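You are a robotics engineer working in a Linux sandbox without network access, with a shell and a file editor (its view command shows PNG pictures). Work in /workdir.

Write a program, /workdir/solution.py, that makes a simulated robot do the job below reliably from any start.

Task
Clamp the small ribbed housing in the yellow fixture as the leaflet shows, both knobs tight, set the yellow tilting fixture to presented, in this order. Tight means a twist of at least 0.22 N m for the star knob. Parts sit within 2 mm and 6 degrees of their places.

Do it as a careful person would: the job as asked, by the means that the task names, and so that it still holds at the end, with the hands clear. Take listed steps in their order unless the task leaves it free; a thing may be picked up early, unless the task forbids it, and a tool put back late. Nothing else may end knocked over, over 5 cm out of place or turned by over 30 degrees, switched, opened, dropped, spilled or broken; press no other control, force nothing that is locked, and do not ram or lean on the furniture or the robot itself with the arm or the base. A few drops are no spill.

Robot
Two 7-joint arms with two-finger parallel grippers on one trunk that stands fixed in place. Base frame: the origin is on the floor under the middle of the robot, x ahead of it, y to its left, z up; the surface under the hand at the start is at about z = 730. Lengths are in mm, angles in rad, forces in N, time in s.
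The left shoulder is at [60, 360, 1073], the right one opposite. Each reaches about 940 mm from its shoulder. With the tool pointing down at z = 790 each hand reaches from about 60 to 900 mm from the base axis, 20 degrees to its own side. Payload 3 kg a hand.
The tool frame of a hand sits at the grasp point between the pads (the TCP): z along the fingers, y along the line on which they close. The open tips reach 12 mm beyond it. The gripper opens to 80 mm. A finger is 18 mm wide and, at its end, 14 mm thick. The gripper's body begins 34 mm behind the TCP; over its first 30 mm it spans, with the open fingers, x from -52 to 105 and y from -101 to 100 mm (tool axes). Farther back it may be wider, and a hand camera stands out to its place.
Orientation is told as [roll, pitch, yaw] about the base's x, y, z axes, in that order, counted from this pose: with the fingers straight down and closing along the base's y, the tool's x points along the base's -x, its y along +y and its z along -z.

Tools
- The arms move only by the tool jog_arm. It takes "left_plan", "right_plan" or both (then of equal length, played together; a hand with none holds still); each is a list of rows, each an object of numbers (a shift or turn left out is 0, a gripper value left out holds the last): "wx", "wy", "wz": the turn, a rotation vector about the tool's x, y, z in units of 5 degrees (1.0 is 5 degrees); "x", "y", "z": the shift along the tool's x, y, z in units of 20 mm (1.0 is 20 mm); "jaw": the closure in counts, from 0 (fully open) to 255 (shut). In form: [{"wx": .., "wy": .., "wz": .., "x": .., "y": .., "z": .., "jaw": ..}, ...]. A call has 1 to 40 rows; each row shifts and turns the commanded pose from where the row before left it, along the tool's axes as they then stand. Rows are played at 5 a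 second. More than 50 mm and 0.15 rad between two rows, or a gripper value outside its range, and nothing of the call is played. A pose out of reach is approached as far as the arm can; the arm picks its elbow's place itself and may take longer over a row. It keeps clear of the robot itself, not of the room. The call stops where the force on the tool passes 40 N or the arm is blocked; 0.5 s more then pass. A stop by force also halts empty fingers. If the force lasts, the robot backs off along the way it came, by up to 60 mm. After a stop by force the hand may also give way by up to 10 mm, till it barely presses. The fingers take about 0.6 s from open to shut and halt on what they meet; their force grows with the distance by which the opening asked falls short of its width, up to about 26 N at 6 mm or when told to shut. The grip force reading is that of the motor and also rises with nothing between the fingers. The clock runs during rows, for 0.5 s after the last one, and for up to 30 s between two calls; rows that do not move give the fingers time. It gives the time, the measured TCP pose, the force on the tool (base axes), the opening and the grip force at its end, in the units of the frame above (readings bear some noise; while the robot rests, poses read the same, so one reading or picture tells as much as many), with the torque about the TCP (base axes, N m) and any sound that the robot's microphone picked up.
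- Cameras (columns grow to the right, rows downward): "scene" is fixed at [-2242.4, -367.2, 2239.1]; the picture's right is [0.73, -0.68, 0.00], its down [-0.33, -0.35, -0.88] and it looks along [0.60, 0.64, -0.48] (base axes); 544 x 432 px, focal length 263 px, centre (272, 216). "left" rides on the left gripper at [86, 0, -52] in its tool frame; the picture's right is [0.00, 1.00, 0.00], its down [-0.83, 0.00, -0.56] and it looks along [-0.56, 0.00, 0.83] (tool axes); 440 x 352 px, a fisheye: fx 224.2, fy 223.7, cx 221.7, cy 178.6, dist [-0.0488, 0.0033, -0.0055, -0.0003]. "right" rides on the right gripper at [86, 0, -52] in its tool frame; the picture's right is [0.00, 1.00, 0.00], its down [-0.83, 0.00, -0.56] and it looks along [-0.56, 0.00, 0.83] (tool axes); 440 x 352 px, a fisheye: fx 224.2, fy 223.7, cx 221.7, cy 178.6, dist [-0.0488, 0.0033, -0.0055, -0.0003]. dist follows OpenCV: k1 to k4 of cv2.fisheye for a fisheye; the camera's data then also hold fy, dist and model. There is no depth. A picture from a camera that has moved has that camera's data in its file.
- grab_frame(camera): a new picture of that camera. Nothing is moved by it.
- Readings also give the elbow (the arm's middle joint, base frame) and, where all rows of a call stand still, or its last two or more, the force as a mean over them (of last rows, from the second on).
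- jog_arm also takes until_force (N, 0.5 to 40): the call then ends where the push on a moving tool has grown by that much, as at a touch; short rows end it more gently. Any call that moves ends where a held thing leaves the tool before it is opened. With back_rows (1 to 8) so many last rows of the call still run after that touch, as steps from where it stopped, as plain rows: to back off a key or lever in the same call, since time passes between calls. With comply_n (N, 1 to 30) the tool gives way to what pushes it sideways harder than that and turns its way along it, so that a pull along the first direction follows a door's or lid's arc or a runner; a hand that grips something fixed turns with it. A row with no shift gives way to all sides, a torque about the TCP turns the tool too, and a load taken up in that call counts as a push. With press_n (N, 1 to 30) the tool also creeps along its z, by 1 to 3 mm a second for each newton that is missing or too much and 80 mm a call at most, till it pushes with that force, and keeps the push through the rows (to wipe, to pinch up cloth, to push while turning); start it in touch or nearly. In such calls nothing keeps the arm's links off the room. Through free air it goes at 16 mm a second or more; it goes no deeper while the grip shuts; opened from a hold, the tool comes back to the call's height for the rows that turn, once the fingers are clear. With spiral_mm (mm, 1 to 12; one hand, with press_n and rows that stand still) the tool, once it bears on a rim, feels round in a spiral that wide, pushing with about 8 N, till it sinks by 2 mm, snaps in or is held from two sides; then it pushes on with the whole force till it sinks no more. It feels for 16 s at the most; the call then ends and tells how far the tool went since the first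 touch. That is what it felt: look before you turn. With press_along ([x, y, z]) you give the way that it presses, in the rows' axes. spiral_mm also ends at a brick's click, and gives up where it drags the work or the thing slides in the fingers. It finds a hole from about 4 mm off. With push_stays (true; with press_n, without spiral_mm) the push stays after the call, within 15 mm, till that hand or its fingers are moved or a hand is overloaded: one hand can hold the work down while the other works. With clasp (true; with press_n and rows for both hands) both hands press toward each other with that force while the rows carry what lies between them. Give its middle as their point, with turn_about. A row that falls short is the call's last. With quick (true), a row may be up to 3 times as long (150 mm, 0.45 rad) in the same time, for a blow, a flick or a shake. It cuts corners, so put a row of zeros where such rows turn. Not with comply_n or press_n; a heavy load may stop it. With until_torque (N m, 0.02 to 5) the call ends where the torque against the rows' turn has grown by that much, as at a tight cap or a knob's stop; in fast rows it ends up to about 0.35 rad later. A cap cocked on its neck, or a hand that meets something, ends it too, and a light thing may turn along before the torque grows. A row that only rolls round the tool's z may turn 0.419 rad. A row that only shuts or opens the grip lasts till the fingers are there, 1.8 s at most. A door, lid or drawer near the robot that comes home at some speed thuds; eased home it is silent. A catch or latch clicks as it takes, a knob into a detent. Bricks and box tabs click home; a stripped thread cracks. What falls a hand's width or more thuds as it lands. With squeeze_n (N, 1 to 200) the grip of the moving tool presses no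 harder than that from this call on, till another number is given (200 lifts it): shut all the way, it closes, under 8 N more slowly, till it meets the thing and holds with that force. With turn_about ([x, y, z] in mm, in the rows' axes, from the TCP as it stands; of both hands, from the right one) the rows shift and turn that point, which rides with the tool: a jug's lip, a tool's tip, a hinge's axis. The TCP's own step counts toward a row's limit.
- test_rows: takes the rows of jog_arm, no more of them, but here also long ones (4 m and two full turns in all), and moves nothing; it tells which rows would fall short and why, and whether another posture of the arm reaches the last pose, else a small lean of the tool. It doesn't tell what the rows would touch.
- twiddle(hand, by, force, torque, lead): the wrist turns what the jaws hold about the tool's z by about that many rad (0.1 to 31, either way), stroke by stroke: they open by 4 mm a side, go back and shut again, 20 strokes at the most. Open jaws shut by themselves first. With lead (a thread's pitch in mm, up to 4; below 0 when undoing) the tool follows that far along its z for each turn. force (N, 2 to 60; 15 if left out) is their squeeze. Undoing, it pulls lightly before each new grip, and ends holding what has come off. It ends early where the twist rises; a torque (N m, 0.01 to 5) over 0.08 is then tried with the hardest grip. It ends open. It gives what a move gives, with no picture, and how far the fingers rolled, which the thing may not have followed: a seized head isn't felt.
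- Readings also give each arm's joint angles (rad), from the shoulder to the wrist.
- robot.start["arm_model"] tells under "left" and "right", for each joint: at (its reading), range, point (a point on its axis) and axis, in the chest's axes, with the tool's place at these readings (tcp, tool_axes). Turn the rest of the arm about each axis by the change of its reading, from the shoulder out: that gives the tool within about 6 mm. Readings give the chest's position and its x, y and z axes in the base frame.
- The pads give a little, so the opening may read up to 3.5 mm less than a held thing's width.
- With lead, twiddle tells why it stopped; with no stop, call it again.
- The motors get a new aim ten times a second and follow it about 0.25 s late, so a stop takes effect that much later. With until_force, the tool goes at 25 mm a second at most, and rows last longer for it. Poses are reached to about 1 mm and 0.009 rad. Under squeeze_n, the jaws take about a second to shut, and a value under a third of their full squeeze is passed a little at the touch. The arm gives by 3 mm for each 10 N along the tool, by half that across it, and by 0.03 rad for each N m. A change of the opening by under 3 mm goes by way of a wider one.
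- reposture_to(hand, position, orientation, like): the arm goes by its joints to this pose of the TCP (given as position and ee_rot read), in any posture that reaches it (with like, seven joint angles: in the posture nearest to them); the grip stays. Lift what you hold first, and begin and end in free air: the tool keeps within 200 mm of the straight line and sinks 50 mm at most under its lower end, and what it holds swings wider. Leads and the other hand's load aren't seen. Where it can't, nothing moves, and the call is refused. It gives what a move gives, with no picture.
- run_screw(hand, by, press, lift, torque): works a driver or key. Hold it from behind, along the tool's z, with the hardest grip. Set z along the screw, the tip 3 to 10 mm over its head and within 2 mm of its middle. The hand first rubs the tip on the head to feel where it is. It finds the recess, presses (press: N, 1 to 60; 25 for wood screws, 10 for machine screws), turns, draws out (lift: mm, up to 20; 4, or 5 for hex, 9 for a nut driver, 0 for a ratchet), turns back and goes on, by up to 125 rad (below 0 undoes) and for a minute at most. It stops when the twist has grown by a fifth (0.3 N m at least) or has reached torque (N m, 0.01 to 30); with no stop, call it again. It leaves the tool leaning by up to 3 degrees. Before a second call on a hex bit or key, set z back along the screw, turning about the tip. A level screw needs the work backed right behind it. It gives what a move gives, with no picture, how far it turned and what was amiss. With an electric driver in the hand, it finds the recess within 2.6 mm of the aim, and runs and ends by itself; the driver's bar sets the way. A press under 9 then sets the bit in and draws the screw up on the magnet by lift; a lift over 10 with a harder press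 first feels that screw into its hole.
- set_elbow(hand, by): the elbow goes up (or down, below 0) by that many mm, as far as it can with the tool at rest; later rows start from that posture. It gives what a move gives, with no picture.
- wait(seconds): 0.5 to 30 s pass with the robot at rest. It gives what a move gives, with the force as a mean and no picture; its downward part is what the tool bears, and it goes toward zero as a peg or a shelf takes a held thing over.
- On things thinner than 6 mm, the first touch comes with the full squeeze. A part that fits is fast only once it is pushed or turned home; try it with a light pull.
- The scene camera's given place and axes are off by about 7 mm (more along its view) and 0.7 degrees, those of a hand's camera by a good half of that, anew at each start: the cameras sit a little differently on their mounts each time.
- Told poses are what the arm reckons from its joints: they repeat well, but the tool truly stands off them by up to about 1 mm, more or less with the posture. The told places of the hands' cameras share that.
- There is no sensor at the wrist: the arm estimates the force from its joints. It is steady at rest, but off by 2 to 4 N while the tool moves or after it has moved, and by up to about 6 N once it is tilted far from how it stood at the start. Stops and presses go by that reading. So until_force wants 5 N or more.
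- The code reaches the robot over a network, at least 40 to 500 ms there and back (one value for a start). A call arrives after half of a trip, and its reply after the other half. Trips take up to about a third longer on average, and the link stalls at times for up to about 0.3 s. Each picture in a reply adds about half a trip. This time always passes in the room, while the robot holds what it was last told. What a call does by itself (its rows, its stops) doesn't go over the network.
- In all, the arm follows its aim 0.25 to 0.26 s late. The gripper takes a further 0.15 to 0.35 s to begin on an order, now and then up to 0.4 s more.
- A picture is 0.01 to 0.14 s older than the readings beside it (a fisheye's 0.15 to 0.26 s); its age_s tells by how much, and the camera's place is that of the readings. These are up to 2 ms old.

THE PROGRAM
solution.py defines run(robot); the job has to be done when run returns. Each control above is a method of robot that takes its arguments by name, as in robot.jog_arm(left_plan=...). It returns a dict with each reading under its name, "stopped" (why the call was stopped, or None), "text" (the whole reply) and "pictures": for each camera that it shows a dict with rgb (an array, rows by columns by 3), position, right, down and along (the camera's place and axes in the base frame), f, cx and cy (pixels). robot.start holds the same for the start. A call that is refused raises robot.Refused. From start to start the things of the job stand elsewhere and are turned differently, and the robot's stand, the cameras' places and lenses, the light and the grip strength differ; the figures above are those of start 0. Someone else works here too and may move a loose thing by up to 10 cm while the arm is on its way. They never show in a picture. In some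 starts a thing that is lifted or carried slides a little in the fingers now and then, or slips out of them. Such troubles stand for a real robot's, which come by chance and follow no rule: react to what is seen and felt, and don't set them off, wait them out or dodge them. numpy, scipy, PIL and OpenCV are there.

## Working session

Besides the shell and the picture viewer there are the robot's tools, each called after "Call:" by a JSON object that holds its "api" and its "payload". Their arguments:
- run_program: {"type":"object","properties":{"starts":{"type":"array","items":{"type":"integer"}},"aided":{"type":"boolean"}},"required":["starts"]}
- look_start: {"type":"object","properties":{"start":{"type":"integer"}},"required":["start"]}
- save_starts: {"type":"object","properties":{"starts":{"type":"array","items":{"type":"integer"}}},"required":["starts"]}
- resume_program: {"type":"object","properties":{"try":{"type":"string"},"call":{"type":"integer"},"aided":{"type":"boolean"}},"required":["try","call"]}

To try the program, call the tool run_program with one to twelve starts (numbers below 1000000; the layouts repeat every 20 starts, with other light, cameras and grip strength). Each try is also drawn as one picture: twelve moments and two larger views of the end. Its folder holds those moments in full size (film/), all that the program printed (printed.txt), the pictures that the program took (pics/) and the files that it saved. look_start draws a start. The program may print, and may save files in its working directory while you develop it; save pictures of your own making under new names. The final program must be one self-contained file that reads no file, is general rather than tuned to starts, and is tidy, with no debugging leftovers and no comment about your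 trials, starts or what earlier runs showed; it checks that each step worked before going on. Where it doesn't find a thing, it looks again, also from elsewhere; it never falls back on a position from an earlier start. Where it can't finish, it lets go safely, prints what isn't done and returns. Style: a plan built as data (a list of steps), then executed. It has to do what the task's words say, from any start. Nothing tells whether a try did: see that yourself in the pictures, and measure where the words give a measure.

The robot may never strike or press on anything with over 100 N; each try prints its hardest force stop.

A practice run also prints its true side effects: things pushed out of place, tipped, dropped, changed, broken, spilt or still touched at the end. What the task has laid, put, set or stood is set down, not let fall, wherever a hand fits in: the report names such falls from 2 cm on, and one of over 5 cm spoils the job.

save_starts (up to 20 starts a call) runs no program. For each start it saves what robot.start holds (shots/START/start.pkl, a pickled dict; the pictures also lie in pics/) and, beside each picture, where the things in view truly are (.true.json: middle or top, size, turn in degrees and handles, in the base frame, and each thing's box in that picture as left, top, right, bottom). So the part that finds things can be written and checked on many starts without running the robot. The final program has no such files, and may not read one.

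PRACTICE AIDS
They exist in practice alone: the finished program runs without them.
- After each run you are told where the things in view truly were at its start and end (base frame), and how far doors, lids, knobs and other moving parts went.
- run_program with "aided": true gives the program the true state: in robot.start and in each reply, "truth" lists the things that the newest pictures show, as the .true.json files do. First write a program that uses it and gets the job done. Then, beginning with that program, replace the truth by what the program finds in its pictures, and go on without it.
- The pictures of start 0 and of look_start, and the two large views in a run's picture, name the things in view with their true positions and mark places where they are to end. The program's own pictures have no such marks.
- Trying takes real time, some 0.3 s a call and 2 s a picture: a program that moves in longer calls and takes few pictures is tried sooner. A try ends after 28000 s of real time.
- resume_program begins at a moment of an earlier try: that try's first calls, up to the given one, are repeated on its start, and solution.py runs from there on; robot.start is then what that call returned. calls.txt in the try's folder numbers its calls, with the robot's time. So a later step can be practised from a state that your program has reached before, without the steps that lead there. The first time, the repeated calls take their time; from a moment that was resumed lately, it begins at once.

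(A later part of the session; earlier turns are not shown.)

```bash
cd /workdir/runs; grep -h RESULT 040_start*/log.txt | sed 's/^\[[0-9]* [0-9]*s\] RESULT //' | sed 's/ aim .* F \[/ F [/' | sort | cut -c1-170
```

```text
('corner', 0.0, 15, 15, 0.0) rise 14 depth -0.4 F [ 0.2  0.3 -1.8] (0, 0, 0) (1, 6, 0) (1, 6, 0)
('corner', 0.0, 15, 15, 0.0) rise 14 depth -1.2 F [0.5 0.  3.8] (-1, 0, 0) (23, -1, 59) (7, -5, 0)
('corner', 0.0, 15, 15, 180.0) rise -14 depth -0.2 F [ 1.9 -1.   7. ] (0, 0, 0) (32, 0, 0) (32, 0, 0)
('corner', 0.0, 15, 15, 180.0) rise -14 depth -0.5 F [-0.7 -5.   9.7] (0, 0, 0) (31, -1, 0) (31, -1, 0)
('corner', 0.0, 15, 15, 180.0) rise -14 depth -0.6 F [-0.3  1.5  9.9] (1, 1, 0) (32, 1, 0) (33, 1, 0)
('corner', 0.0, 15, 15, 180.0) rise -14 depth -0.9 F [ 4.6 -0.2 10.4] (1, 0, 0) (31, 0, 0) (31, -1, 0)
('corner', 0.0, 15, 15, 180.0) rise -14 depth -1.0 F [-1.1  2.9  8.1] (1, 0, 0) (31, -2, 0) (31, -2, 0)
('corner', 0.0, 15, 15, 180.0) rise -14 depth -1.1 F [-1.1 -0.9  6. ] (0, 1, 0) (30, 1, 0) (30, 1, 0)
('corner', 0.0, 15, 15, 90.0) rise -14 depth -0.6 F [1.7 2.1 7.8] (0, -1, 0) (29, 1, 1) (30, 0, 0)
('corner', 0.0, 15, 15, 90.0) rise -14 depth -0.8 F [-0.8 -0.1  9.4] (0, 1, 0) (30, 1, 0) (31, 1, 0)
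('corner', 0.0, 15, 15, 90.0) rise -14 depth -1.3 F [3.4 1.4 7.2] (0, 0, 0) (31, 2, 2) (31, 0, 0)
('corner', 0.0, 15, 15, 90.0) rise 14 depth -0.7 F [-2.  -1.4  7.1] (0, 1, 1) (32, 2, 1) (31, 2, 0)
('corner', 0.0, 40, 20, 0.0) rise 15 depth -0.7 F [0.2 1.8 1.8] (0, 0, 0) (22, 0, 45) (23, 0, 42)
('corner', 0.0, 40, 20, 0.0) rise 15 depth -1.1 F [2.2 0.4 5.6] (-1, -1, 0) (24, -1, 42) (24, 1, 41)
('corner', 0.0, 40, 20, 0.0) rise 15 depth -1.2 F [0.9 1.9 3.5] (1, 0, 1) (23, -1, 45) (22, -2, 41)
('corner', 0.0, 40, 20, 180.0) rise -15 depth -0.6 F [ 0.  -2.2  7.1] (0, 0, 0) (33, 1, 0) (33, 0, 0)
('corner', 0.0, 40, 20, 180.0) rise -15 depth -0.6 F [-1.3 -4.7  9.2] (0, 0, 0) (32, -1, 0) (32, -1, 0)
('corner', 0.0, 40, 20, 180.0) rise -15 depth -1.0 F [-1.2 -5.5  7.7] (0, 0, 0) (30, -1, 0) (30, -1, 0)
('corner', 0.0, 40, 20, 180.0) rise -15 depth -1.1 F [-0.6  1.4  4.7] (0, 0, 0) (-1, 0, 2) (0, 0, 0)
('corner', 0.0, 40, 20, 180.0) rise -15 depth -1.1 F [-1.7  4.1  9.9] (0, 0, 0) (31, -2, 0) (31, -2, 0)
('corner', 0.0, 40, 20, 180.0) rise -15 depth -1.2 F [ 2.2 -1.4  9. ] (0, 0, 0) (31, 0, 0) (32, 1, 0)
('corner', 0.0, 40, 20, 180.0) rise -15 depth -1.3 F [-0.4 -5.6  6.2] (0, 0, 0) (33, -1, 0) (33, -1, 0)
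('corner', 0.0, 40, 20, 180.0) rise -15 depth -1.6 F [1.5 4.  7.3] (-1, 1, 1) (30, 1, 0) (30, 1, 0)
('corner', 0.0, 40, 20, 90.0) rise -15 depth -0.4 F [1.8 2.9 6.8] (-1, 1, 0) (31, 1, 0) (31, 1, 0)
('corner', 0.0, 40, 20, 90.0) rise -15 depth -0.6 F [ 1.5 -1.5  7.1] (-1, 1, 0) (31, 2, 0) (31, 2, 0)
('corner', 0.0, 40, 20, 90.0) rise 15 depth -0.8 F [-0.3 -0.3 -2.6] (0, 0, 0) (9, 1, 42) (9, 1, 42)
('corner', 3.0, 15, 15, 0.0) rise 14 depth -0.8 F [-0.9  1.5  9.5] (0, 0, 0) (29, 1, 8) (26, 2, 0)
('corner', 3.0, 15, 15, 0.0) rise 14 depth -1.6 F [-1.  -1.5  8.3] (-1, -1, 0) (30, -1, 0) (30, -1, 0)
('corner', 3.0, 15, 15, 180.0) rise -14 depth -0.0 F [ 0.9 -1.1  5.6] (0, 0, 0) (31, 0, 0) (31, 0, 0)
('corner', 3.0, 15, 15, 180.0) rise -14 depth -0.2 F [ 1.  -2.5  8.3] (0, -1, 0) (32, -2, 0) (32, -1, 0)
('corner', 3.0, 15, 15, 180.0) rise -14 depth -0.2 F [-0.7  4.9  9.7] (1, 0, 0) (32, 1, 0) (32, 1, 0)
('corner', 3.0, 15, 15, 180.0) rise -14 depth -0.3 F [-0.1 -2.   5.7] (0, 0, 0) (32, 1, 0) (32, 1, 0)
('corner', 3.0, 15, 15, 180.0) rise -14 depth -0.3 F [-4.3  3.8  9.9] (1, 0, 0) (32, 2, 0) (33, 1, 0)
('corner', 3.0, 15, 15, 180.0) rise -14 depth -0.4 F [-1.6 -0.8  6.7] (1, -1, 1) (30, -1, 0) (30, -1, 0)
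('corner', 3.0, 15, 15, 180.0) rise -14 depth -0.5 F [-0.5 -1.1  7.1] (0, 0, 0) (33, 0, 0) (32, 1, 0)
('corner', 3.0, 15, 15, 180.0) rise -14 depth 0.2 F [ 0.1 -2.7  7.7] (1, 0, 0) (31, 0, 0) (31, 0, 0)
('corner', 3.0, 15, 15, 180.0) rise -14 depth 0.3 F [-1.8  1.8  7.9] (0, 0, 0) (33, 0, 0) (33, -1, 0)
('corner', 3.0, 15, 15, 180.0) rise -14 depth 0.4 F [ 1.3 -2.1  7.1] (1, 0, 0) (33, 2, 0) (33, 2, 0)
('corner', 3.0, 15, 15, 180.0) rise -14 depth 0.5 F [-1.9 -2.3  6.3] (0, 0, 0) (27, 1, 0) (27, 2, 0)
('corner', 3.0, 15, 15, 90.0) rise 14 depth -0.5 F [-2.8  0.4  7.2] (0, 0, 0) (29, 2, 0) (30, 1, 0)
('corner', 3.0, 40, 20, 0.0) rise 15 depth -1.8 F [2.1 1.1 2.2] (0, 1, 0) (19, -1, 48) (19, -2, 41)
('corner', 3.0, 40, 20, 180.0) rise -15 depth -0.2 F [ 3.6  2.7 13.4] (0, 0, 0) (32, -1, 0) (32, -1, 0)
('corner', 3.0, 40, 20, 180.0) rise -15 depth -0.3 F [-1.7  3.2  9.3] (0, 1, 0) (31, 2, 0) (32, 2, 0)
('corner', 3.0, 40, 20, 180.0) rise -15 depth -0.4 F [-0.8  2.4 10. ] (0, 0, 0) (31, 0, 0) (32, 0, 0)
('corner', 3.0, 40, 20, 180.0) rise -15 depth -0.5 F [4.  1.8 9.1] (0, 1, 1) (31, 1, 0) (31, 1, 0)
('corner', 3.0, 40, 20, 180.0) rise -15 depth 0.4 F [0.8 2.9 6.1] (-1, 0, 1) (32, 1, 0) (31, 0, 0)
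('corner', 3.0, 40, 20, 90.0) rise -15 depth -0.5 F [3.6 2.2 8.8] (0, 0, 0) (31, 0, 0) (31, 0, 0)
('corner', 3.0, 40, 20, 90.0) rise 15 depth -1.1 F [ 2.8  3.3 11.3] (-1, 0, 0) (32, 2, 0) (32, 2, 0)
('corner', 6.0, 15, 15, 0.0) rise 14 depth -0.1 F [-0.3 -1.2  5.5] (0, -1, 0) (29, -2, 0) (30, -1, 0)
('corner', 6.0, 15, 15, 0.0) rise 14 depth -0.9 F [1.7 1.4 7.3] (0, 0, 0) (29, 0, 1) (29, 0, 0)
('corner', 6.0, 15, 15, 0.0) rise 14 depth -1.1 F [-3.2 -2.6  7.7] (-1, 0, 0) (28, 1, 0) (28, 2, 0)
('corner', 6.0, 15, 15, 0.0) rise 14 depth -1.5 F [-1.9 -2.4 13.4] (-1, 1, 0) (31, 1, 0) (31, 1, 0)
('corner', 6.0, 15, 15, 0.0) rise 14 depth -1.8 F [ 2.4 -0.7  9.3] (0, 0, 0) (30, 0, 0) (30, 0, 0)
('corner', 6.0, 15, 15, 0.0) rise 14 depth 0.1 F [-1.9  1.7  7.2] (-1, 0, 0) (26, 1, 22) (19, 4, 0)
('corner', 6.0, 15, 15, 0.0) rise 14 depth 0.2 F [0.3 0.8 4.4] (-1, 0, 0) (29, 0, 0) (30, 1, 0)
('corner', 6.0, 15, 15, 180.0) rise -14 depth -0.1 F [ 0.  -0.3  8.8] (0, 1, 0) (32, 1, 0) (32, 1, 0)
('corner', 6.0, 15, 15, 180.0) rise -14 depth -0.1 F [-0.6  3.5  7. ] (1, 0, 0) (33, -2, 0) (33, -2, 0)
('corner', 6.0, 15, 15, 180.0) rise -14 depth -0.1 F [0.6 3.1 6.8] (0, 0, 0) (32, -1, 0) (32, -1, 0)
('corner', 6.0, 15, 15, 180.0) rise -14 depth -0.2 F [ 0.5 -1.5 10.2] (-1, 0, 2) (31, -1, 0) (31, 0, 0)
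('corner', 6.0, 15, 15, 180.0) rise -14 depth -0.2 F [0.5 2.2 1. ] (2, -1, 1) (40, -2, 24) (45, -3, 0)
('corner', 6.0, 15, 15, 180.0) rise -14 depth -0.3 F [-0.7 -4.   7.1] (1, 0, 0) (33, -1, 0) (33, -1, 0)
('corner', 6.0, 15, 15, 180.0) rise -14 depth 0.0 F [-1.6  1.6  9.8] (0, 0, 0) (32, -1, 0) (32, -1, 0)
('corner', 6.0, 15, 15, 180.0) rise -14 depth 0.0 F [-2.2  4.3  8.4] (0, 0, 0) (31, 0, 0) (32, 0, 0)
('corner', 6.0, 15, 15, 180.0) rise -14 depth 0.1 F [ 2.4 -1.6  7.3] (1, 0, 0) (32, 0, 0) (33, 1, 0)
('corner', 6.0, 15, 15, 180.0) rise -14 depth 0.1 F [1.5 1.5 7.1] (1, 0, 0) (34, 0, 0) (34, -1, 0)
('corner', 6.0, 15, 15, 180.0) rise -14 depth 0.5 F [-0.6 -2.8  7.5] (0, 0, 0) (33, -1, 0) (33, -1, 0)
('corner', 6.0, 15, 15, 180.0) rise -14 depth 0.7 F [-1.6  2.7  6.4] (1, 0, 0) (31, 0, 0) (32, -1, 0)
('corner', 6.0, 15, 15, 180.0) rise -14 depth 0.8 F [-1.1 -4.6  8.1] (1, 0, 0) (32, 0, 0) (32, 0, 0)
('corner', 6.0, 15, 15, 180.0) rise -14 depth 0.9 F [1.6 3.  8.3] (0, -1, 2) (32, -1, 0) (32, -1, 0)
('corner', 6.0, 15, 15, 90.0) rise -14 depth -0.1 F [1.8 1.3 8.3] (1, 0, 1) (33, 1, 0) (33, 1, 0)
('corner', 6.0, 15, 15, 90.0) rise -14 depth 0.4 F [-0.5  1.8  7.5] (0, 0, 0) (32, 1, 0) (32, 0, 0)
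('corner', 6.0, 15, 15, 90.0) rise -14 depth 0.4 F [2.3 6.4 7. ] (0, 1, 0) (31, 1, 0) (31, 1, 0)
('corner', 6.0, 15, 15, 90.0) rise -14 depth 0.5 F [1.3 3.4 4.2] (0, 0, 0) (32, -1, 0) (33, -1, 0)
('corner', 6.0, 15, 15, 90.0) rise -14 depth 0.7 F [-2.5  3.   9.2] (0, 0, 0) (34, 0, 0) (34, 0, 0)
('corner', 6.0, 15, 15, 90.0) rise 14 depth 0.7 F [ 0.1 -2.6  7.3] (0, 1, 0) (32, 1, 0) (32, 2, 0)
('corner', 6.0, 15, 15, 90.0) rise 14 depth 0.7 F [-1.1  2.7  7.3] (0, 0, 0) (31, 0, 0) (32, -1, 0)
('corner', 6.0, 15, 15, 90.0) rise 14 depth 0.7 F [-1.2 -1.1  5.9] (0, 0, 0) (32, 1, 0) (31, 0, 0)
('corner', 6.0, 40, 20, 0.0) rise 15 depth -0.0 F [-3.2 -0.1 10.1] (0, 0, 0) (34, 2, 0) (34, 2, 0)
('corner', 6.0, 40, 20, 0.0) rise 15 depth -0.6 F [-1.6 -4.2  7.3] (-1, 0, 0) (28, 0, 1) (28, 0, 0)
('corner', 6.0, 40, 20, 0.0) rise 15 depth -0.9 F [ 3.2  1.  10.3] (-1, 0, 0) (29, -1, 0) (29, -1, 0)
('corner', 6.0, 40, 20, 0.0) rise 15 depth -1.2 F [-0.2  0.   6. ] (-1, -1, 0) (29, -1, 2) (29, -1, 0)
('corner', 6.0, 40, 20, 0.0) rise 15 depth -3.1 F [1.4 5.1 9.6] (-1, 1, 0) (30, 2, 1) (30, 2, 0)
('corner', 6.0, 40, 20, 0.0) rise 15 depth 0.1 F [-0.8 -4.4 10.5] (1, 1, 0) (31, 0, 0) (32, 1, 0)
('corner', 6.0, 40, 20, 0.0) rise 15 depth 0.4 F [0.7 1.6 9.7] (1, -1, 0) (32, -1, 0) (33, -1, 0)
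('corner', 6.0, 40, 20, 0.0) rise 15 depth 0.8 F [-0.5  4.5  8.9] (0, 0, 0) (31, 0, 0) (32, 0, 0)
('corner', 6.0, 40, 20, 180.0) rise -15 depth -0.0 F [ 1.1  0.  13.9] (0, 0, 1) (32, -1, 0) (33, -1, 0)
('corner', 6.0, 40, 20, 180.0) rise -15 depth -0.1 F [-3.6 -2.2  9.8] (0, 0, 0) (31, 1, 0) (31, 1, 0)
('corner', 6.0, 40, 20, 180.0) rise -15 depth 0.1 F [-1.6  3.7  7.6] (1, 0, 0) (33, 1, 0) (34, 1, 0)
('corner', 6.0, 40, 20, 180.0) rise -15 depth 0.2 F [-1.7  1.7  6.5] (0, 0, 1) (31, -1, 0) (31, -1, 0)
('corner', 6.0, 40, 20, 180.0) rise -15 depth 0.3 F [ 0.7 -2.1 10.5] (0, 0, 0) (31, 0, 0) (32, -1, 0)
('corner', 6.0, 40, 20, 180.0) rise -15 depth 0.3 F [1.3 4.7 7.5] (1, 0, 0) (32, 0, 0) (33, 0, 0)
('corner', 6.0, 40, 20, 180.0) rise -15 depth 0.4 F [ 0.6 -0.2 10.2] (0, 0, 0) (32, 1, 0) (32, 1, 0)
('corner', 6.0, 40, 20, 180.0) rise -15 depth 0.4 F [ 2.2 -3.3  8.5] (0, 0, 0) (30, -1, 0) (31, 0, 0)
('corner', 6.0, 40, 20, 180.0) rise -15 depth 0.4 F [-0.4 -3.6  7.2] (0, 0, 0) (32, -1, 0) (32, -1, 0)
('corner', 6.0, 40, 20, 180.0) rise -15 depth 0.4 F [3.8 3.9 8.3] (1, 0, 0) (32, 2, 0) (33, 2, 0)
('corner', 6.0, 40, 20, 180.0) rise -15 depth 0.5 F [-1.6 -1.6  7.6] (1, 0, 0) (33, 0, 0) (33, 1, 0)
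('corner', 6.0, 40, 20, 180.0) rise -15 depth 0.6 F [ 0.4 -1.4 10.6] (0, 0, 0) (32, 0, 0) (32, 0, 0)
('corner', 6.0, 40, 20, 180.0) rise -15 depth 0.6 F [ 0.4 -1.6  9.2] (0, 0, 0) (34, -1, 0) (34, -1, 0)
('corner', 6.0, 40, 20, 180.0) rise -15 depth 0.7 F [ 1.2 -4.9  9.5] (0, 0, 0) (31, 0, 0) (31, 0, 0)
('corner', 6.0, 40, 20, 180.0) rise -15 depth 0.8 F [ 2.6 -1.3  7.9] (1, 0, 0) (33, -1, 0) (33, -1, 0)
('corner', 6.0, 40, 20, 180.0) rise -15 depth 0.8 F [-1.   5.6  8.3] (0, 0, 0) (32, -1, 0) (33, -1, 0)
('corner', 6.0, 40, 20, 180.0) rise -15 depth 0.9 F [ 0.4 -3.6  6. ] (0, 0, 0) (32, 1, 0) (33, 1, 0)
('corner', 6.0, 40, 20, 90.0) rise -15 depth -0.1 F [ 1.8 -0.2  9.9] (-1, 0, 0) (31, 0, 0) (32, 0, 0)
('corner', 6.0, 40, 20, 90.0) rise -15 depth 0.3 F [ 1.2 -0.5 11. ] (0, 1, 0) (30, 0, 0) (30, 0, 0)
('corner', 6.0, 40, 20, 90.0) rise -15 depth 0.8 F [ 2.1 -1.5  6.1] (0, 0, 0) (32, 0, 0) (32, 0, 0)
('corner', 6.0, 40, 20, 90.0) rise -15 depth 0.9 F [1.4 2.8 7.7] (0, 0, 0) (31, -1, 0) (32, 0, 0)
('corner', 6.0, 40, 20, 90.0) rise 15 depth -0.0 F [-1.1 -0.5 12.3] (0, 0, 0) (33, 0, 0) (33, 0, 0)
('corner', 6.0, 40, 20, 90.0) rise 15 depth -0.2 F [2.1 4.9 9.9] (0, 0, 0) (31, 1, 0) (32, 1, 0)
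('corner', 6.0, 40, 20, 90.0) rise 15 depth -1.3 F [-3.  -2.1  8.9] (-1, 0, 0) (28, -1, 0) (28, -1, 0)
('corner', 6.0, 40, 20, 90.0) rise 15 depth 0.1 F [-4.6  1.9  6.9] (0, 0, 0) (32, 1, 0) (33, 0, 0)
('corner', 6.0, 40, 20, 90.0) rise 15 depth 0.6 F [-2.5 -7.2 12.7] (1, 0, 0) (32, -1, 0) (33, -1, 0)
('corner', 8.0, 15, 15, 0.0) rise 14 depth 0.1 F [-5.   3.4  8.8] (0, 0, 0) (30, -1, 0) (32, -1, 0)
('corner', 8.0, 15, 15, 0.0) rise 14 depth 0.4 F [ 0.6 -1.   8. ] (0, -1, 0) (32, -1, 0) (32, -1, 0)
('corner', 8.0, 15, 15, 0.0) rise 14 depth 0.8 F [ 2.4 -1.6  7.4] (0, 1, 0) (31, 0, 0) (33, 1, 0)
('corner', 8.0, 15, 15, 0.0) rise 14 depth 0.8 F [-0.2  2.4  7.7] (1, 0, 0) (32, 0, 0) (33, 1, 0)
('corner', 8.0, 15, 15, 180.0) rise -14 depth 0.2 F [-0.7  0.1 -0.5] (1, 0, 0) (39, 1, 23) (43, 1, 0)
('corner', 8.0, 15, 15, 180.0) rise -14 depth 0.2 F [-3.  -1.5 -2.4] (1, 0, 0) (38, 2, 23) (43, 2, 0)
('corner', 8.0, 15, 15, 180.0) rise -14 depth 0.3 F [3.4 1.8 3.2] (0, 0, 0) (36, 1, 25) (44, 2, 0)
('corner', 8.0, 15, 15, 180.0) rise -14 depth 0.4 F [ 1.3 -0.3 -0.2] (0, -1, 1) (39, 3, 23) (45, 4, 0)
('corner', 8.0, 15, 15, 180.0) rise -14 depth 0.4 F [ 3.1  3.1 11.4] (0, 0, 0) (31, 2, 0) (32, 1, 0)
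('corner', 8.0, 15, 15, 180.0) rise -14 depth 0.4 F [-4.2 -1.7 -0.1] (0, 0, 0) (38, 0, 24) (44, 0, 0)
('corner', 8.0, 15, 15, 180.0) rise -14 depth 0.5 F [ 0.6 -1.6  1.1] (1, -1, 0) (37, -1, 24) (44, -2, 0)
('corner', 8.0, 15, 15, 180.0) rise -14 depth 0.5 F [-1.5 -4.2  7.7] (1, 0, 0) (31, 0, 0) (31, 0, 0)
('corner', 8.0, 15, 15, 180.0) rise -14 depth 0.9 F [-0.6  0.5  0.1] (0, 0, 0) (37, -2, 25) (43, -2, 0)
('corner', 8.0, 15, 15, 90.0) rise -14 depth 0.5 F [ 0.9 -0.6  1.4] (2, 0, 0) (39, 4, 21) (43, 8, 0)
('corner', 8.0, 15, 15, 90.0) rise -14 depth 0.5 F [ 2.1  0.7 -2. ] (1, 1, 0) (35, 6, 42) (35, 6, 42)
('corner', 8.0, 15, 15, 90.0) rise 14 depth -0.2 F [1.8 0.9 0. ] (1, 0, 0) (38, 4, 25) (44, 6, 0)
('corner', 8.0, 40, 20, 0.0) rise 15 depth -0.1 F [5.2 2.4 7.7] (0, 0, 0) (31, -1, 0) (33, 0, 0)
('corner', 8.0, 40, 20, 0.0) rise 15 depth 0.2 F [-2.   3.1  8. ] (0, 0, 0) (32, 0, 0) (32, 0, 0)
('corner', 8.0, 40, 20, 0.0) rise 15 depth 0.3 F [-1.  -6.4  9. ] (0, 1, 0) (31, 0, 0) (31, 0, 0)
('corner', 8.0, 40, 20, 0.0) rise 15 depth 0.6 F [-0.5  1.8 -1.5] (1, 0, 0) (20, -12, 42) (20, -12, 42)
('corner', 8.0, 40, 20, 180.0) rise -15 depth -0.1 F [ 1.   1.4 -0.1] (0, 0, 0) (36, 0, 28) (44, 1, 0)
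('corner', 8.0, 40, 20, 180.0) rise -15 depth 0.7 F [-0.1 -2.8  2.3] (0, 0, 0) (28, -1, 26) (28, -1, 23)
('corner', 8.0, 40, 20, 180.0) rise -15 depth 0.7 F [1.8 0.7 1.3] (-1, 0, 1) (36, 1, 28) (43, 1, 0)
('corner', 8.0, 40, 20, 180.0) rise -15 depth 0.8 F [-1.1  1.2 -1.6] (0, 0, 0) (38, -2, 23) (44, -2, 0)
('corner', 8.0, 40, 20, 180.0) rise -15 depth 0.8 F [-2.  -0.1  0.9] (0, 0, 1) (37, -2, 24) (43, -3, 0)
('corner', 8.0, 40, 20, 90.0) rise 15 depth 0.2 F [-2.8  2.1  6.8] (0, 0, 0) (31, 2, 0) (31, 1, 0)
('edge', 0.0, 12.0, 0.0, 0.0) rise -0 depth 0.4 F [ 2.9 -1.2  7.4] (0, 0, 0) (30, -1, 0) (29, 0, 0)
('edge', 0.0, 12.0, 0.0, 0.0) rise -0 depth 0.7 F [-1.4  2.2  8.3] (0, 0, 0) (31, 1, 0) (31, 1, 0)
('edge', 0.0, 12.0, 0.0, 0.0) rise -0 depth 0.9 F [-0.3 -2.2  7.2] (0, 0, 0) (31, 0, 0) (32, 1, 0)
('edge', 0.0, 12.0, 0.0, 0.0) rise 0 depth 0.1 F [ 1.9 -2.1  9.1] (1, 0, 0) (32, -1, 0) (32, 0, 0)
('edge', 0.0, 12.0, 0.0, 0.0) rise 0 depth 0.4 F [ 2.2 -1.3 10.2] (0, 0, 0) (32, 1, 0) (32, 1, 0)
('edge', 0.0, 12.0, 0.0, 0.0) rise 0 depth 0.6 F [-2.1 -2.   0.8] (0, -1, 0) (12, -2, 41) (12, -2, 41)
('edge', 0.0, 12.0, 0.0, 0.0) rise 0 depth 0.8 F [ 0.9 -3.3  7.7] (0, 0, 0) (30, 0, 0) (30, 1, 0)
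('edge', 0.0, 12.0, 0.0, 0.0) rise 0 depth 1.0 F [ 0.4 -3.2  8. ] (0, 0, 0) (30, 0, 0) (30, 0, 0)
('edge', 0.0, 12.0, 0.0, 0.0) rise 0 depth 1.0 F [ 1.1 -4.3  8.8] (0, 0, 0) (30, 0, 0) (30, 0, 0)
('edge', 0.0, 12.0, 0.0, 25.0) rise -0 depth 0.3 F [0.  2.2 8.4] (1, 0, 0) (32, 1, 0) (32, 1, 0)
('edge', 0.0, 12.0, 0.0, 25.0) rise -0 depth 0.9 F [ 2.7 -1.2  6.2] (0, -1, 0) (32, -1, 0) (32, -1, 0)
('edge', 0.0, 12.0, 0.0, 25.0) rise -0 depth 1.0 F [-0.7  3.4  7.7] (0, 0, 0) (32, 0, 0) (33, -1, 0)
('edge', 0.0, 12.0, 0.0, 25.0) rise -0 depth 1.0 F [1.7 2.5 7.3] (0, 0, 0) (31, 0, 0) (31, 0, 0)
('edge', 0.0, 12.0, 0.0, 25.0) rise 0 depth 0.3 F [ 0.5 -6.2  7.8] (0, -1, 0) (31, 0, 1) (31, 0, 0)
('edge', 0.0, 12.0, 0.0, 25.0) rise 0 depth 1.1 F [ 1.  -1.9  4.1] (0, 0, 0) (31, -2, 0) (31, -2, 0)
('edge', 0.0, 12.0, 0.0, 40.0) rise -0 depth 0.3 F [0.8 2.8 6.2] (0, 1, 0) (32, 1, 0) (31, 1, 0)
('edge', 0.0, 12.0, 0.0, 40.0) rise -0 depth 0.4 F [1.1 2.9 6.7] (0, 0, 0) (32, 0, 0) (32, 0, 0)
('edge', 0.0, 12.0, 0.0, 40.0) rise -0 depth 0.5 F [ 2.1 -3.8  7.4] (0, 0, 0) (32, 2, 0) (32, 2, 0)
('edge', 0.0, 12.0, 0.0, 40.0) rise -0 depth 0.8 F [-3.6 -1.9  8.6] (-1, 1, 0) (30, 1, 0) (30, 1, 0)
('edge', 0.0, 12.0, 0.0, 40.0) rise 0 depth 0.6 F [-2.9  2.9  8.7] (0, 0, 0) (30, 1, 0) (30, 0, 0)
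('edge', 0.0, 12.0, 0.0, 40.0) rise 0 depth 0.7 F [-1.3 -5.2 10.2] (-1, 0, 0) (29, -2, 0) (29, -2, 0)
('edge', 0.0, 12.0, 0.0, 40.0) rise 0 depth 0.9 F [ 1.2 -2.6  5.8] (0, -1, 0) (31, -1, 0) (31, 0, 0)
('edge', 0.0, 12.0, 12.0, 0.0) rise -12 depth -9.2 F [-0.9 -2.5  0.3] (-4, -17, 41) (-6, -31, 0) (-6, -31, 0)
('edge', 0.0, 12.0, 12.0, 0.0) rise -12 depth 0.5 F [0.2 2.8 7.3] (-8, -2, 11) (24, -5, 17) (20, -9, 0)
('edge', 0.0, 12.0, 12.0, 0.0) rise -12 depth 1.8 F [1.7 0.7 6. ] (-4, 1, 9) (25, 2, 12) (22, 3, 0)
('edge', 0.0, 12.0, 12.0, 0.0) rise -12 depth 3.4 F [1.9 1.5 3.6] (0, 0, 0) (28, 1, 12) (24, 1, 0)
('edge', 0.0, 12.0, 12.0, 0.0) rise 12 depth 0.1 F [-1.6  0.2  7. ] (6, -1, 11) (37, -3, 12) (40, -4, 0)
('edge', 0.0, 12.0, 12.0, 0.0) rise 12 depth 1.0 F [-0.9 -1.2  5.6] (6, 0, 8) (37, 0, 12) (42, 0, 0)
('edge', 0.0, 12.0, 12.0, 25.0) rise -12 depth 0.7 F [-3.5 -4.3  0.5] (-9, 1, 10) (5, 2, 42) (5, 2, 42)
('edge', 0.0, 12.0, 12.0, 25.0) rise -12 depth 1.0 F [ 0.2 -1.9  9.7] (-4, 0, 11) (25, -1, 14) (22, 0, 0)
('edge', 0.0, 12.0, 12.0, 25.0) rise -12 depth 1.0 F [ 3.7 -3.7  6. ] (-4, 0, 11) (27, 0, 17) (22, -3, 0)
('edge', 0.0, 12.0, 12.0, 25.0) rise -12 depth 1.2 F [ 0.9 -3.8  6. ] (-4, 0, 11) (27, 0, 15) (23, -2, 0)
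('edge', 0.0, 12.0, 12.0, 25.0) rise 12 depth 0.1 F [-0.4 -1.1  2.3] (8, -5, 10) (34, -12, 41) (34, -12, 41)
('edge', 0.0, 12.0, 12.0, 25.0) rise 12 depth 2.6 F [0.5 1.5 5.3] (1, 0, 0) (34, -3, 14) (35, -6, 0)
('edge', 0.0, 12.0, 12.0, 40.0) rise -12 depth -0.3 F [ 2.4  2.2 -2. ] (-7, 8, 10) (-5, 11, 41) (-5, 11, 41)
('edge', 0.0, 12.0, 12.0, 40.0) rise -12 depth 1.0 F [-0.2 -1.9 -1.8] (-4, 1, 11) (12, -3, 41) (12, -3, 41)
('edge', 0.0, 12.0, 12.0, 40.0) rise -12 depth 2.8 F [2.5 1.3 2.6] (-2, 5, 0) (9, 11, 0) (9, 11, 0)
('edge', 0.0, 12.0, 12.0, 40.0) rise -12 depth 3.4 F [-1.2  0.1  6.1] (1, 1, 0) (31, 3, 12) (29, 5, 0)
('edge', 0.0, 12.0, 12.0, 40.0) rise 12 depth -0.5 F [-1.2  0.2  0.2] (14, -6, 8) (47, -7, 41) (47, -7, 41)
('edge', 0.0, 12.0, 12.0, 40.0) rise 12 depth 0.3 F [ 0.2  0.2 -1.6] (6, -7, 10) (17, -11, 42) (17, -11, 42)
('edge', 0.0, 12.0, 12.0, 40.0) rise 12 depth 0.3 F [0.8 1.4 1. ] (6, -7, 10) (16, -12, 42) (16, -12, 42)
('edge', 0.0, 12.0, 12.0, 40.0) rise 12 depth 3.7 F [ 0.6 -1.8  1.5] (0, -1, 0) (28, -7, 39) (29, -6, 41)
('edge', 0.0, 30.0, 0.0, 0.0) rise -0 depth -0.0 F [-0.2  0.7  7.1] (0, 0, 0) (33, 2, 0) (32, 1, 0)
('edge', 0.0, 30.0, 0.0, 0.0) rise -0 depth 0.4 F [ 0.2 -1.9  6.5] (0, -1, 0) (31, -1, 0) (31, -1, 0)
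('edge', 0.0, 30.0, 0.0, 0.0) rise 0 depth 0.4 F [-0.4 -2.9  9.9] (-1, 0, 0) (30, 0, 0) (31, 0, 0)
('edge', 0.0, 30.0, 0.0, 0.0) rise 0 depth 0.6 F [1.2 1.1 4.6] (-1, -1, 0) (32, -1, 0) (33, -1, 0)
('edge', 0.0, 30.0, 0.0, 25.0) rise -0 depth 0.6 F [1.5 0.5 7.3] (0, -1, 0) (31, -2, 0) (32, -1, 0)
('edge', 0.0, 30.0, 0.0, 25.0) rise -0 depth 0.9 F [ 3.  -1.4  7.9] (-1, 0, 0) (29, -2, 0) (30, -2, 0)
('edge', 0.0, 30.0, 0.0, 40.0) rise -0 depth 0.3 F [-3.6  1.6  6.6] (0, 0, 0) (31, 1, 0) (31, 1, 0)
('edge', 0.0, 30.0, 0.0, 40.0) rise -0 depth 0.4 F [-2.8  3.   7.9] (0, 0, 0) (32, 1, 0) (32, 1, 0)
('edge', 0.0, 30.0, 0.0, 40.0) rise -0 depth 0.7 F [1.3 3.3 7.1] (0, 0, 0) (31, 1, 0) (31, 0, 0)
('edge', 0.0, 30.0, 0.0, 40.0) rise -0 depth 0.8 F [0.7 5.1 7. ] (0, 0, 0) (30, 2, 1) (31, 1, 0)
('edge', 0.0, 30.0, 0.0, 40.0) rise 0 depth 0.2 F [1.2 2.5 8.6] (1, 0, 0) (30, 0, 0) (31, 1, 0)
('edge', 0.0, 30.0, 0.0, 40.0) rise 0 depth 0.3 F [ 0.2 -1.4  8.3] (0, 0, 0) (33, 1, 0) (33, 1, 0)
('edge', 0.0, 30.0, 0.0, 40.0) rise 0 depth 0.6 F [ 1.3 -3.6  8.5] (0, 0, 0) (31, -1, 0) (31, -1, 0)
('edge', 0.0, 30.0, 0.0, 40.0) rise 0 depth 0.8 F [ 1.2 -2.   6.9] (1, -1, 0) (31, -2, 0) (31, -2, 0)
('edge', 0.0, 30.0, 12.0, 0.0) rise -10 depth 0.6 F [-1.7 -5.7  8.2] (-6, -1, 9) (25, -2, 12) (21, -3, 0)
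('edge', 0.0, 30.0, 12.0, 0.0) rise -10 depth 0.7 F [ 4.6 -3.3  7.1] (-8, -1, 8) (22, -1, 11) (18, -2, 0)
('edge', 0.0, 30.0, 12.0, 0.0) rise -10 depth 0.8 F [-0.1  3.6  7.4] (-6, -1, 10) (25, 0, 11) (22, -1, 0)
('edge', 0.0, 30.0, 12.0, 0.0) rise -10 depth 0.8 F [-2.4 -6.8 10.2] (-7, -1, 10) (25, 0, 11) (22, 0, 0)
('edge', 0.0, 30.0, 12.0, 0.0) rise -10 depth 1.0 F [ 1.  -5.1  8.1] (-4, 1, 10) (27, 0, 11) (23, 0, 0)
('edge', 0.0, 30.0, 12.0, 0.0) rise -10 depth 1.6 F [4.  1.3 8.8] (-5, 0, 9) (26, -1, 11) (24, 0, 0)
('edge', 0.0, 30.0, 12.0, 0.0) rise -10 depth 2.0 F [ 0.  -2.9  5.2] (-1, 0, 0) (27, 0, 10) (25, -1, 0)
('edge', 0.0, 30.0, 12.0, 0.0) rise -10 depth 2.3 F [ 2.9 -2.1  6.5] (-4, -2, 0) (23, -1, 11) (21, -2, 0)
('edge', 0.0, 30.0, 12.0, 0.0) rise -10 depth 2.6 F [-1.6 -2.2  4.6] (0, 0, 0) (28, 0, 11) (26, 0, 0)
('edge', 0.0, 30.0, 12.0, 0.0) rise -10 depth 3.0 F [-1.   2.6  4.4] (0, 1, 0) (28, 2, 11) (25, 3, 0)
('edge', 0.0, 30.0, 12.0, 0.0) rise -10 depth 3.1 F [ 0.6 -2.6  5.6] (-1, 0, 0) (28, -1, 11) (26, -2, 0)
('edge', 0.0, 30.0, 12.0, 0.0) rise -10 depth 3.2 F [ 0.5 -0.2  5.3] (-1, 0, 0) (28, 0, 10) (26, 0, 0)
('edge', 0.0, 30.0, 12.0, 0.0) rise -10 depth 3.2 F [-0.6 -1.9  2.5] (-1, 1, 0) (28, -1, 11) (24, 0, 0)
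('edge', 0.0, 30.0, 12.0, 0.0) rise -10 depth 3.4 F [ 2.  -1.3  6.2] (-1, 0, 0) (28, 0, 11) (25, 0, 0)
('edge', 0.0, 30.0, 12.0, 0.0) rise 10 depth 1.6 F [-0.4 -3.4  8.5] (3, 0, 9) (35, 2, 11) (38, 1, 0)
('edge', 0.0, 30.0, 12.0, 25.0) rise -10 depth 0.5 F [-0.2  1.5  6.8] (-7, 3, 7) (24, 3, 11) (21, 4, 0)
('edge', 0.0, 30.0, 12.0, 25.0) rise -10 depth 0.7 F [ 0.7  0.5 10.2] (-5, 2, 10) (26, 3, 11) (24, 3, 0)
('edge', 0.0, 30.0, 12.0, 25.0) rise -10 depth 2.5 F [ 2.  -1.1 -0.7] (-5, 2, 0) (5, 2, 0) (5, 2, 0)
('edge', 0.0, 30.0, 12.0, 25.0) rise -10 depth 2.5 F [-0.4  3.6  6.7] (0, 0, 0) (28, 2, 11) (26, 3, 0)
('edge', 0.0, 30.0, 12.0, 25.0) rise -10 depth 2.5 F [-0.8  2.5  4.2] (-1, 0, 0) (29, 1, 11) (26, 3, 0)
('edge', 0.0, 30.0, 12.0, 25.0) rise -10 depth 3.1 F [0.5 1.1 4.2] (0, 0, 0) (29, 0, 11) (27, 0, 0)
('edge', 0.0, 30.0, 12.0, 25.0) rise -10 depth 3.3 F [0.7 0.1 2.8] (-1, 0, 0) (27, 0, 11) (24, 0, 0)
('edge', 0.0, 30.0, 12.0, 25.0) rise 10 depth 0.4 F [-1.7 -1.4  6.5] (4, -3, 9) (34, -3, 12) (37, -6, 0)
('edge', 0.0, 30.0, 12.0, 25.0) rise 10 depth 1.0 F [-1.5  1.2  7.2] (1, -1, 9) (35, -1, 10) (38, -2, 0)
('edge', 0.0, 30.0, 12.0, 25.0) rise 10 depth 1.0 F [0.8 3.9 9.9] (3, -2, 9) (34, -3, 11) (38, -5, 0)
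('edge', 0.0, 30.0, 12.0, 25.0) rise 10 depth 2.2 F [ 0.4 -0.1  6.9] (3, -2, 4) (36, -3, 10) (38, -3, 0)
('edge', 0.0, 30.0, 12.0, 25.0) rise 10 depth 2.4 F [-1.1  2.7 11.1] (0, 0, 0) (32, -1, 10) (35, -2, 0)
('edge', 0.0, 30.0, 12.0, 25.0) rise 10 depth 2.9 F [-5.3 -1.1 10.7] (0, 0, 0) (34, -2, 11) (35, -5, 0)
('edge', 0.0, 30.0, 12.0, 25.0) rise 10 depth 3.1 F [ 0.  -2.7  5.5] (0, 0, 0) (32, -2, 11) (34, -5, 0)
('edge', 0.0, 30.0, 12.0, 40.0) rise -10 depth -0.5 F [-1.8  4.7 -1.3] (-5, 9, 10) (21, 13, 41) (21, 13, 41)
('edge', 0.0, 30.0, 12.0, 40.0) rise -10 depth 0.9 F [0.7 3.  4. ] (-5, 4, 10) (22, 3, 13) (18, 4, 0)
('edge', 0.0, 30.0, 12.0, 40.0) rise -10 depth 1.4 F [ 7.1 -1.4  6.4] (-4, 3, 10) (24, 1, 16) (21, 0, 0)
('edge', 0.0, 30.0, 12.0, 40.0) rise -10 depth 2.9 F [ 0.3 -1.4  0.1] (0, 0, 0) (11, -7, 0) (11, -7, 0)
('edge', 0.0, 30.0, 12.0, 40.0) rise -10 depth 3.0 F [-1.1  1.   4.8] (0, 0, 0) (29, 1, 10) (27, 2, 0)
('edge', 0.0, 30.0, 12.0, 40.0) rise 10 depth 0.5 F [ 1.9 -1.3  6.3] (5, -3, 9) (36, -4, 10) (38, -6, 0)
('edge', 0.0, 30.0, 12.0, 40.0) rise 10 depth 1.3 F [-0.1  0.1  9.3] (4, -2, 10) (35, -4, 11) (37, -5, 0)
('edge', 0.0, 30.0, 12.0, 40.0) rise 10 depth 2.8 F [-1.2 -5.8  6.7] (0, 0, 0) (35, -2, 11) (36, -5, 0)
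```

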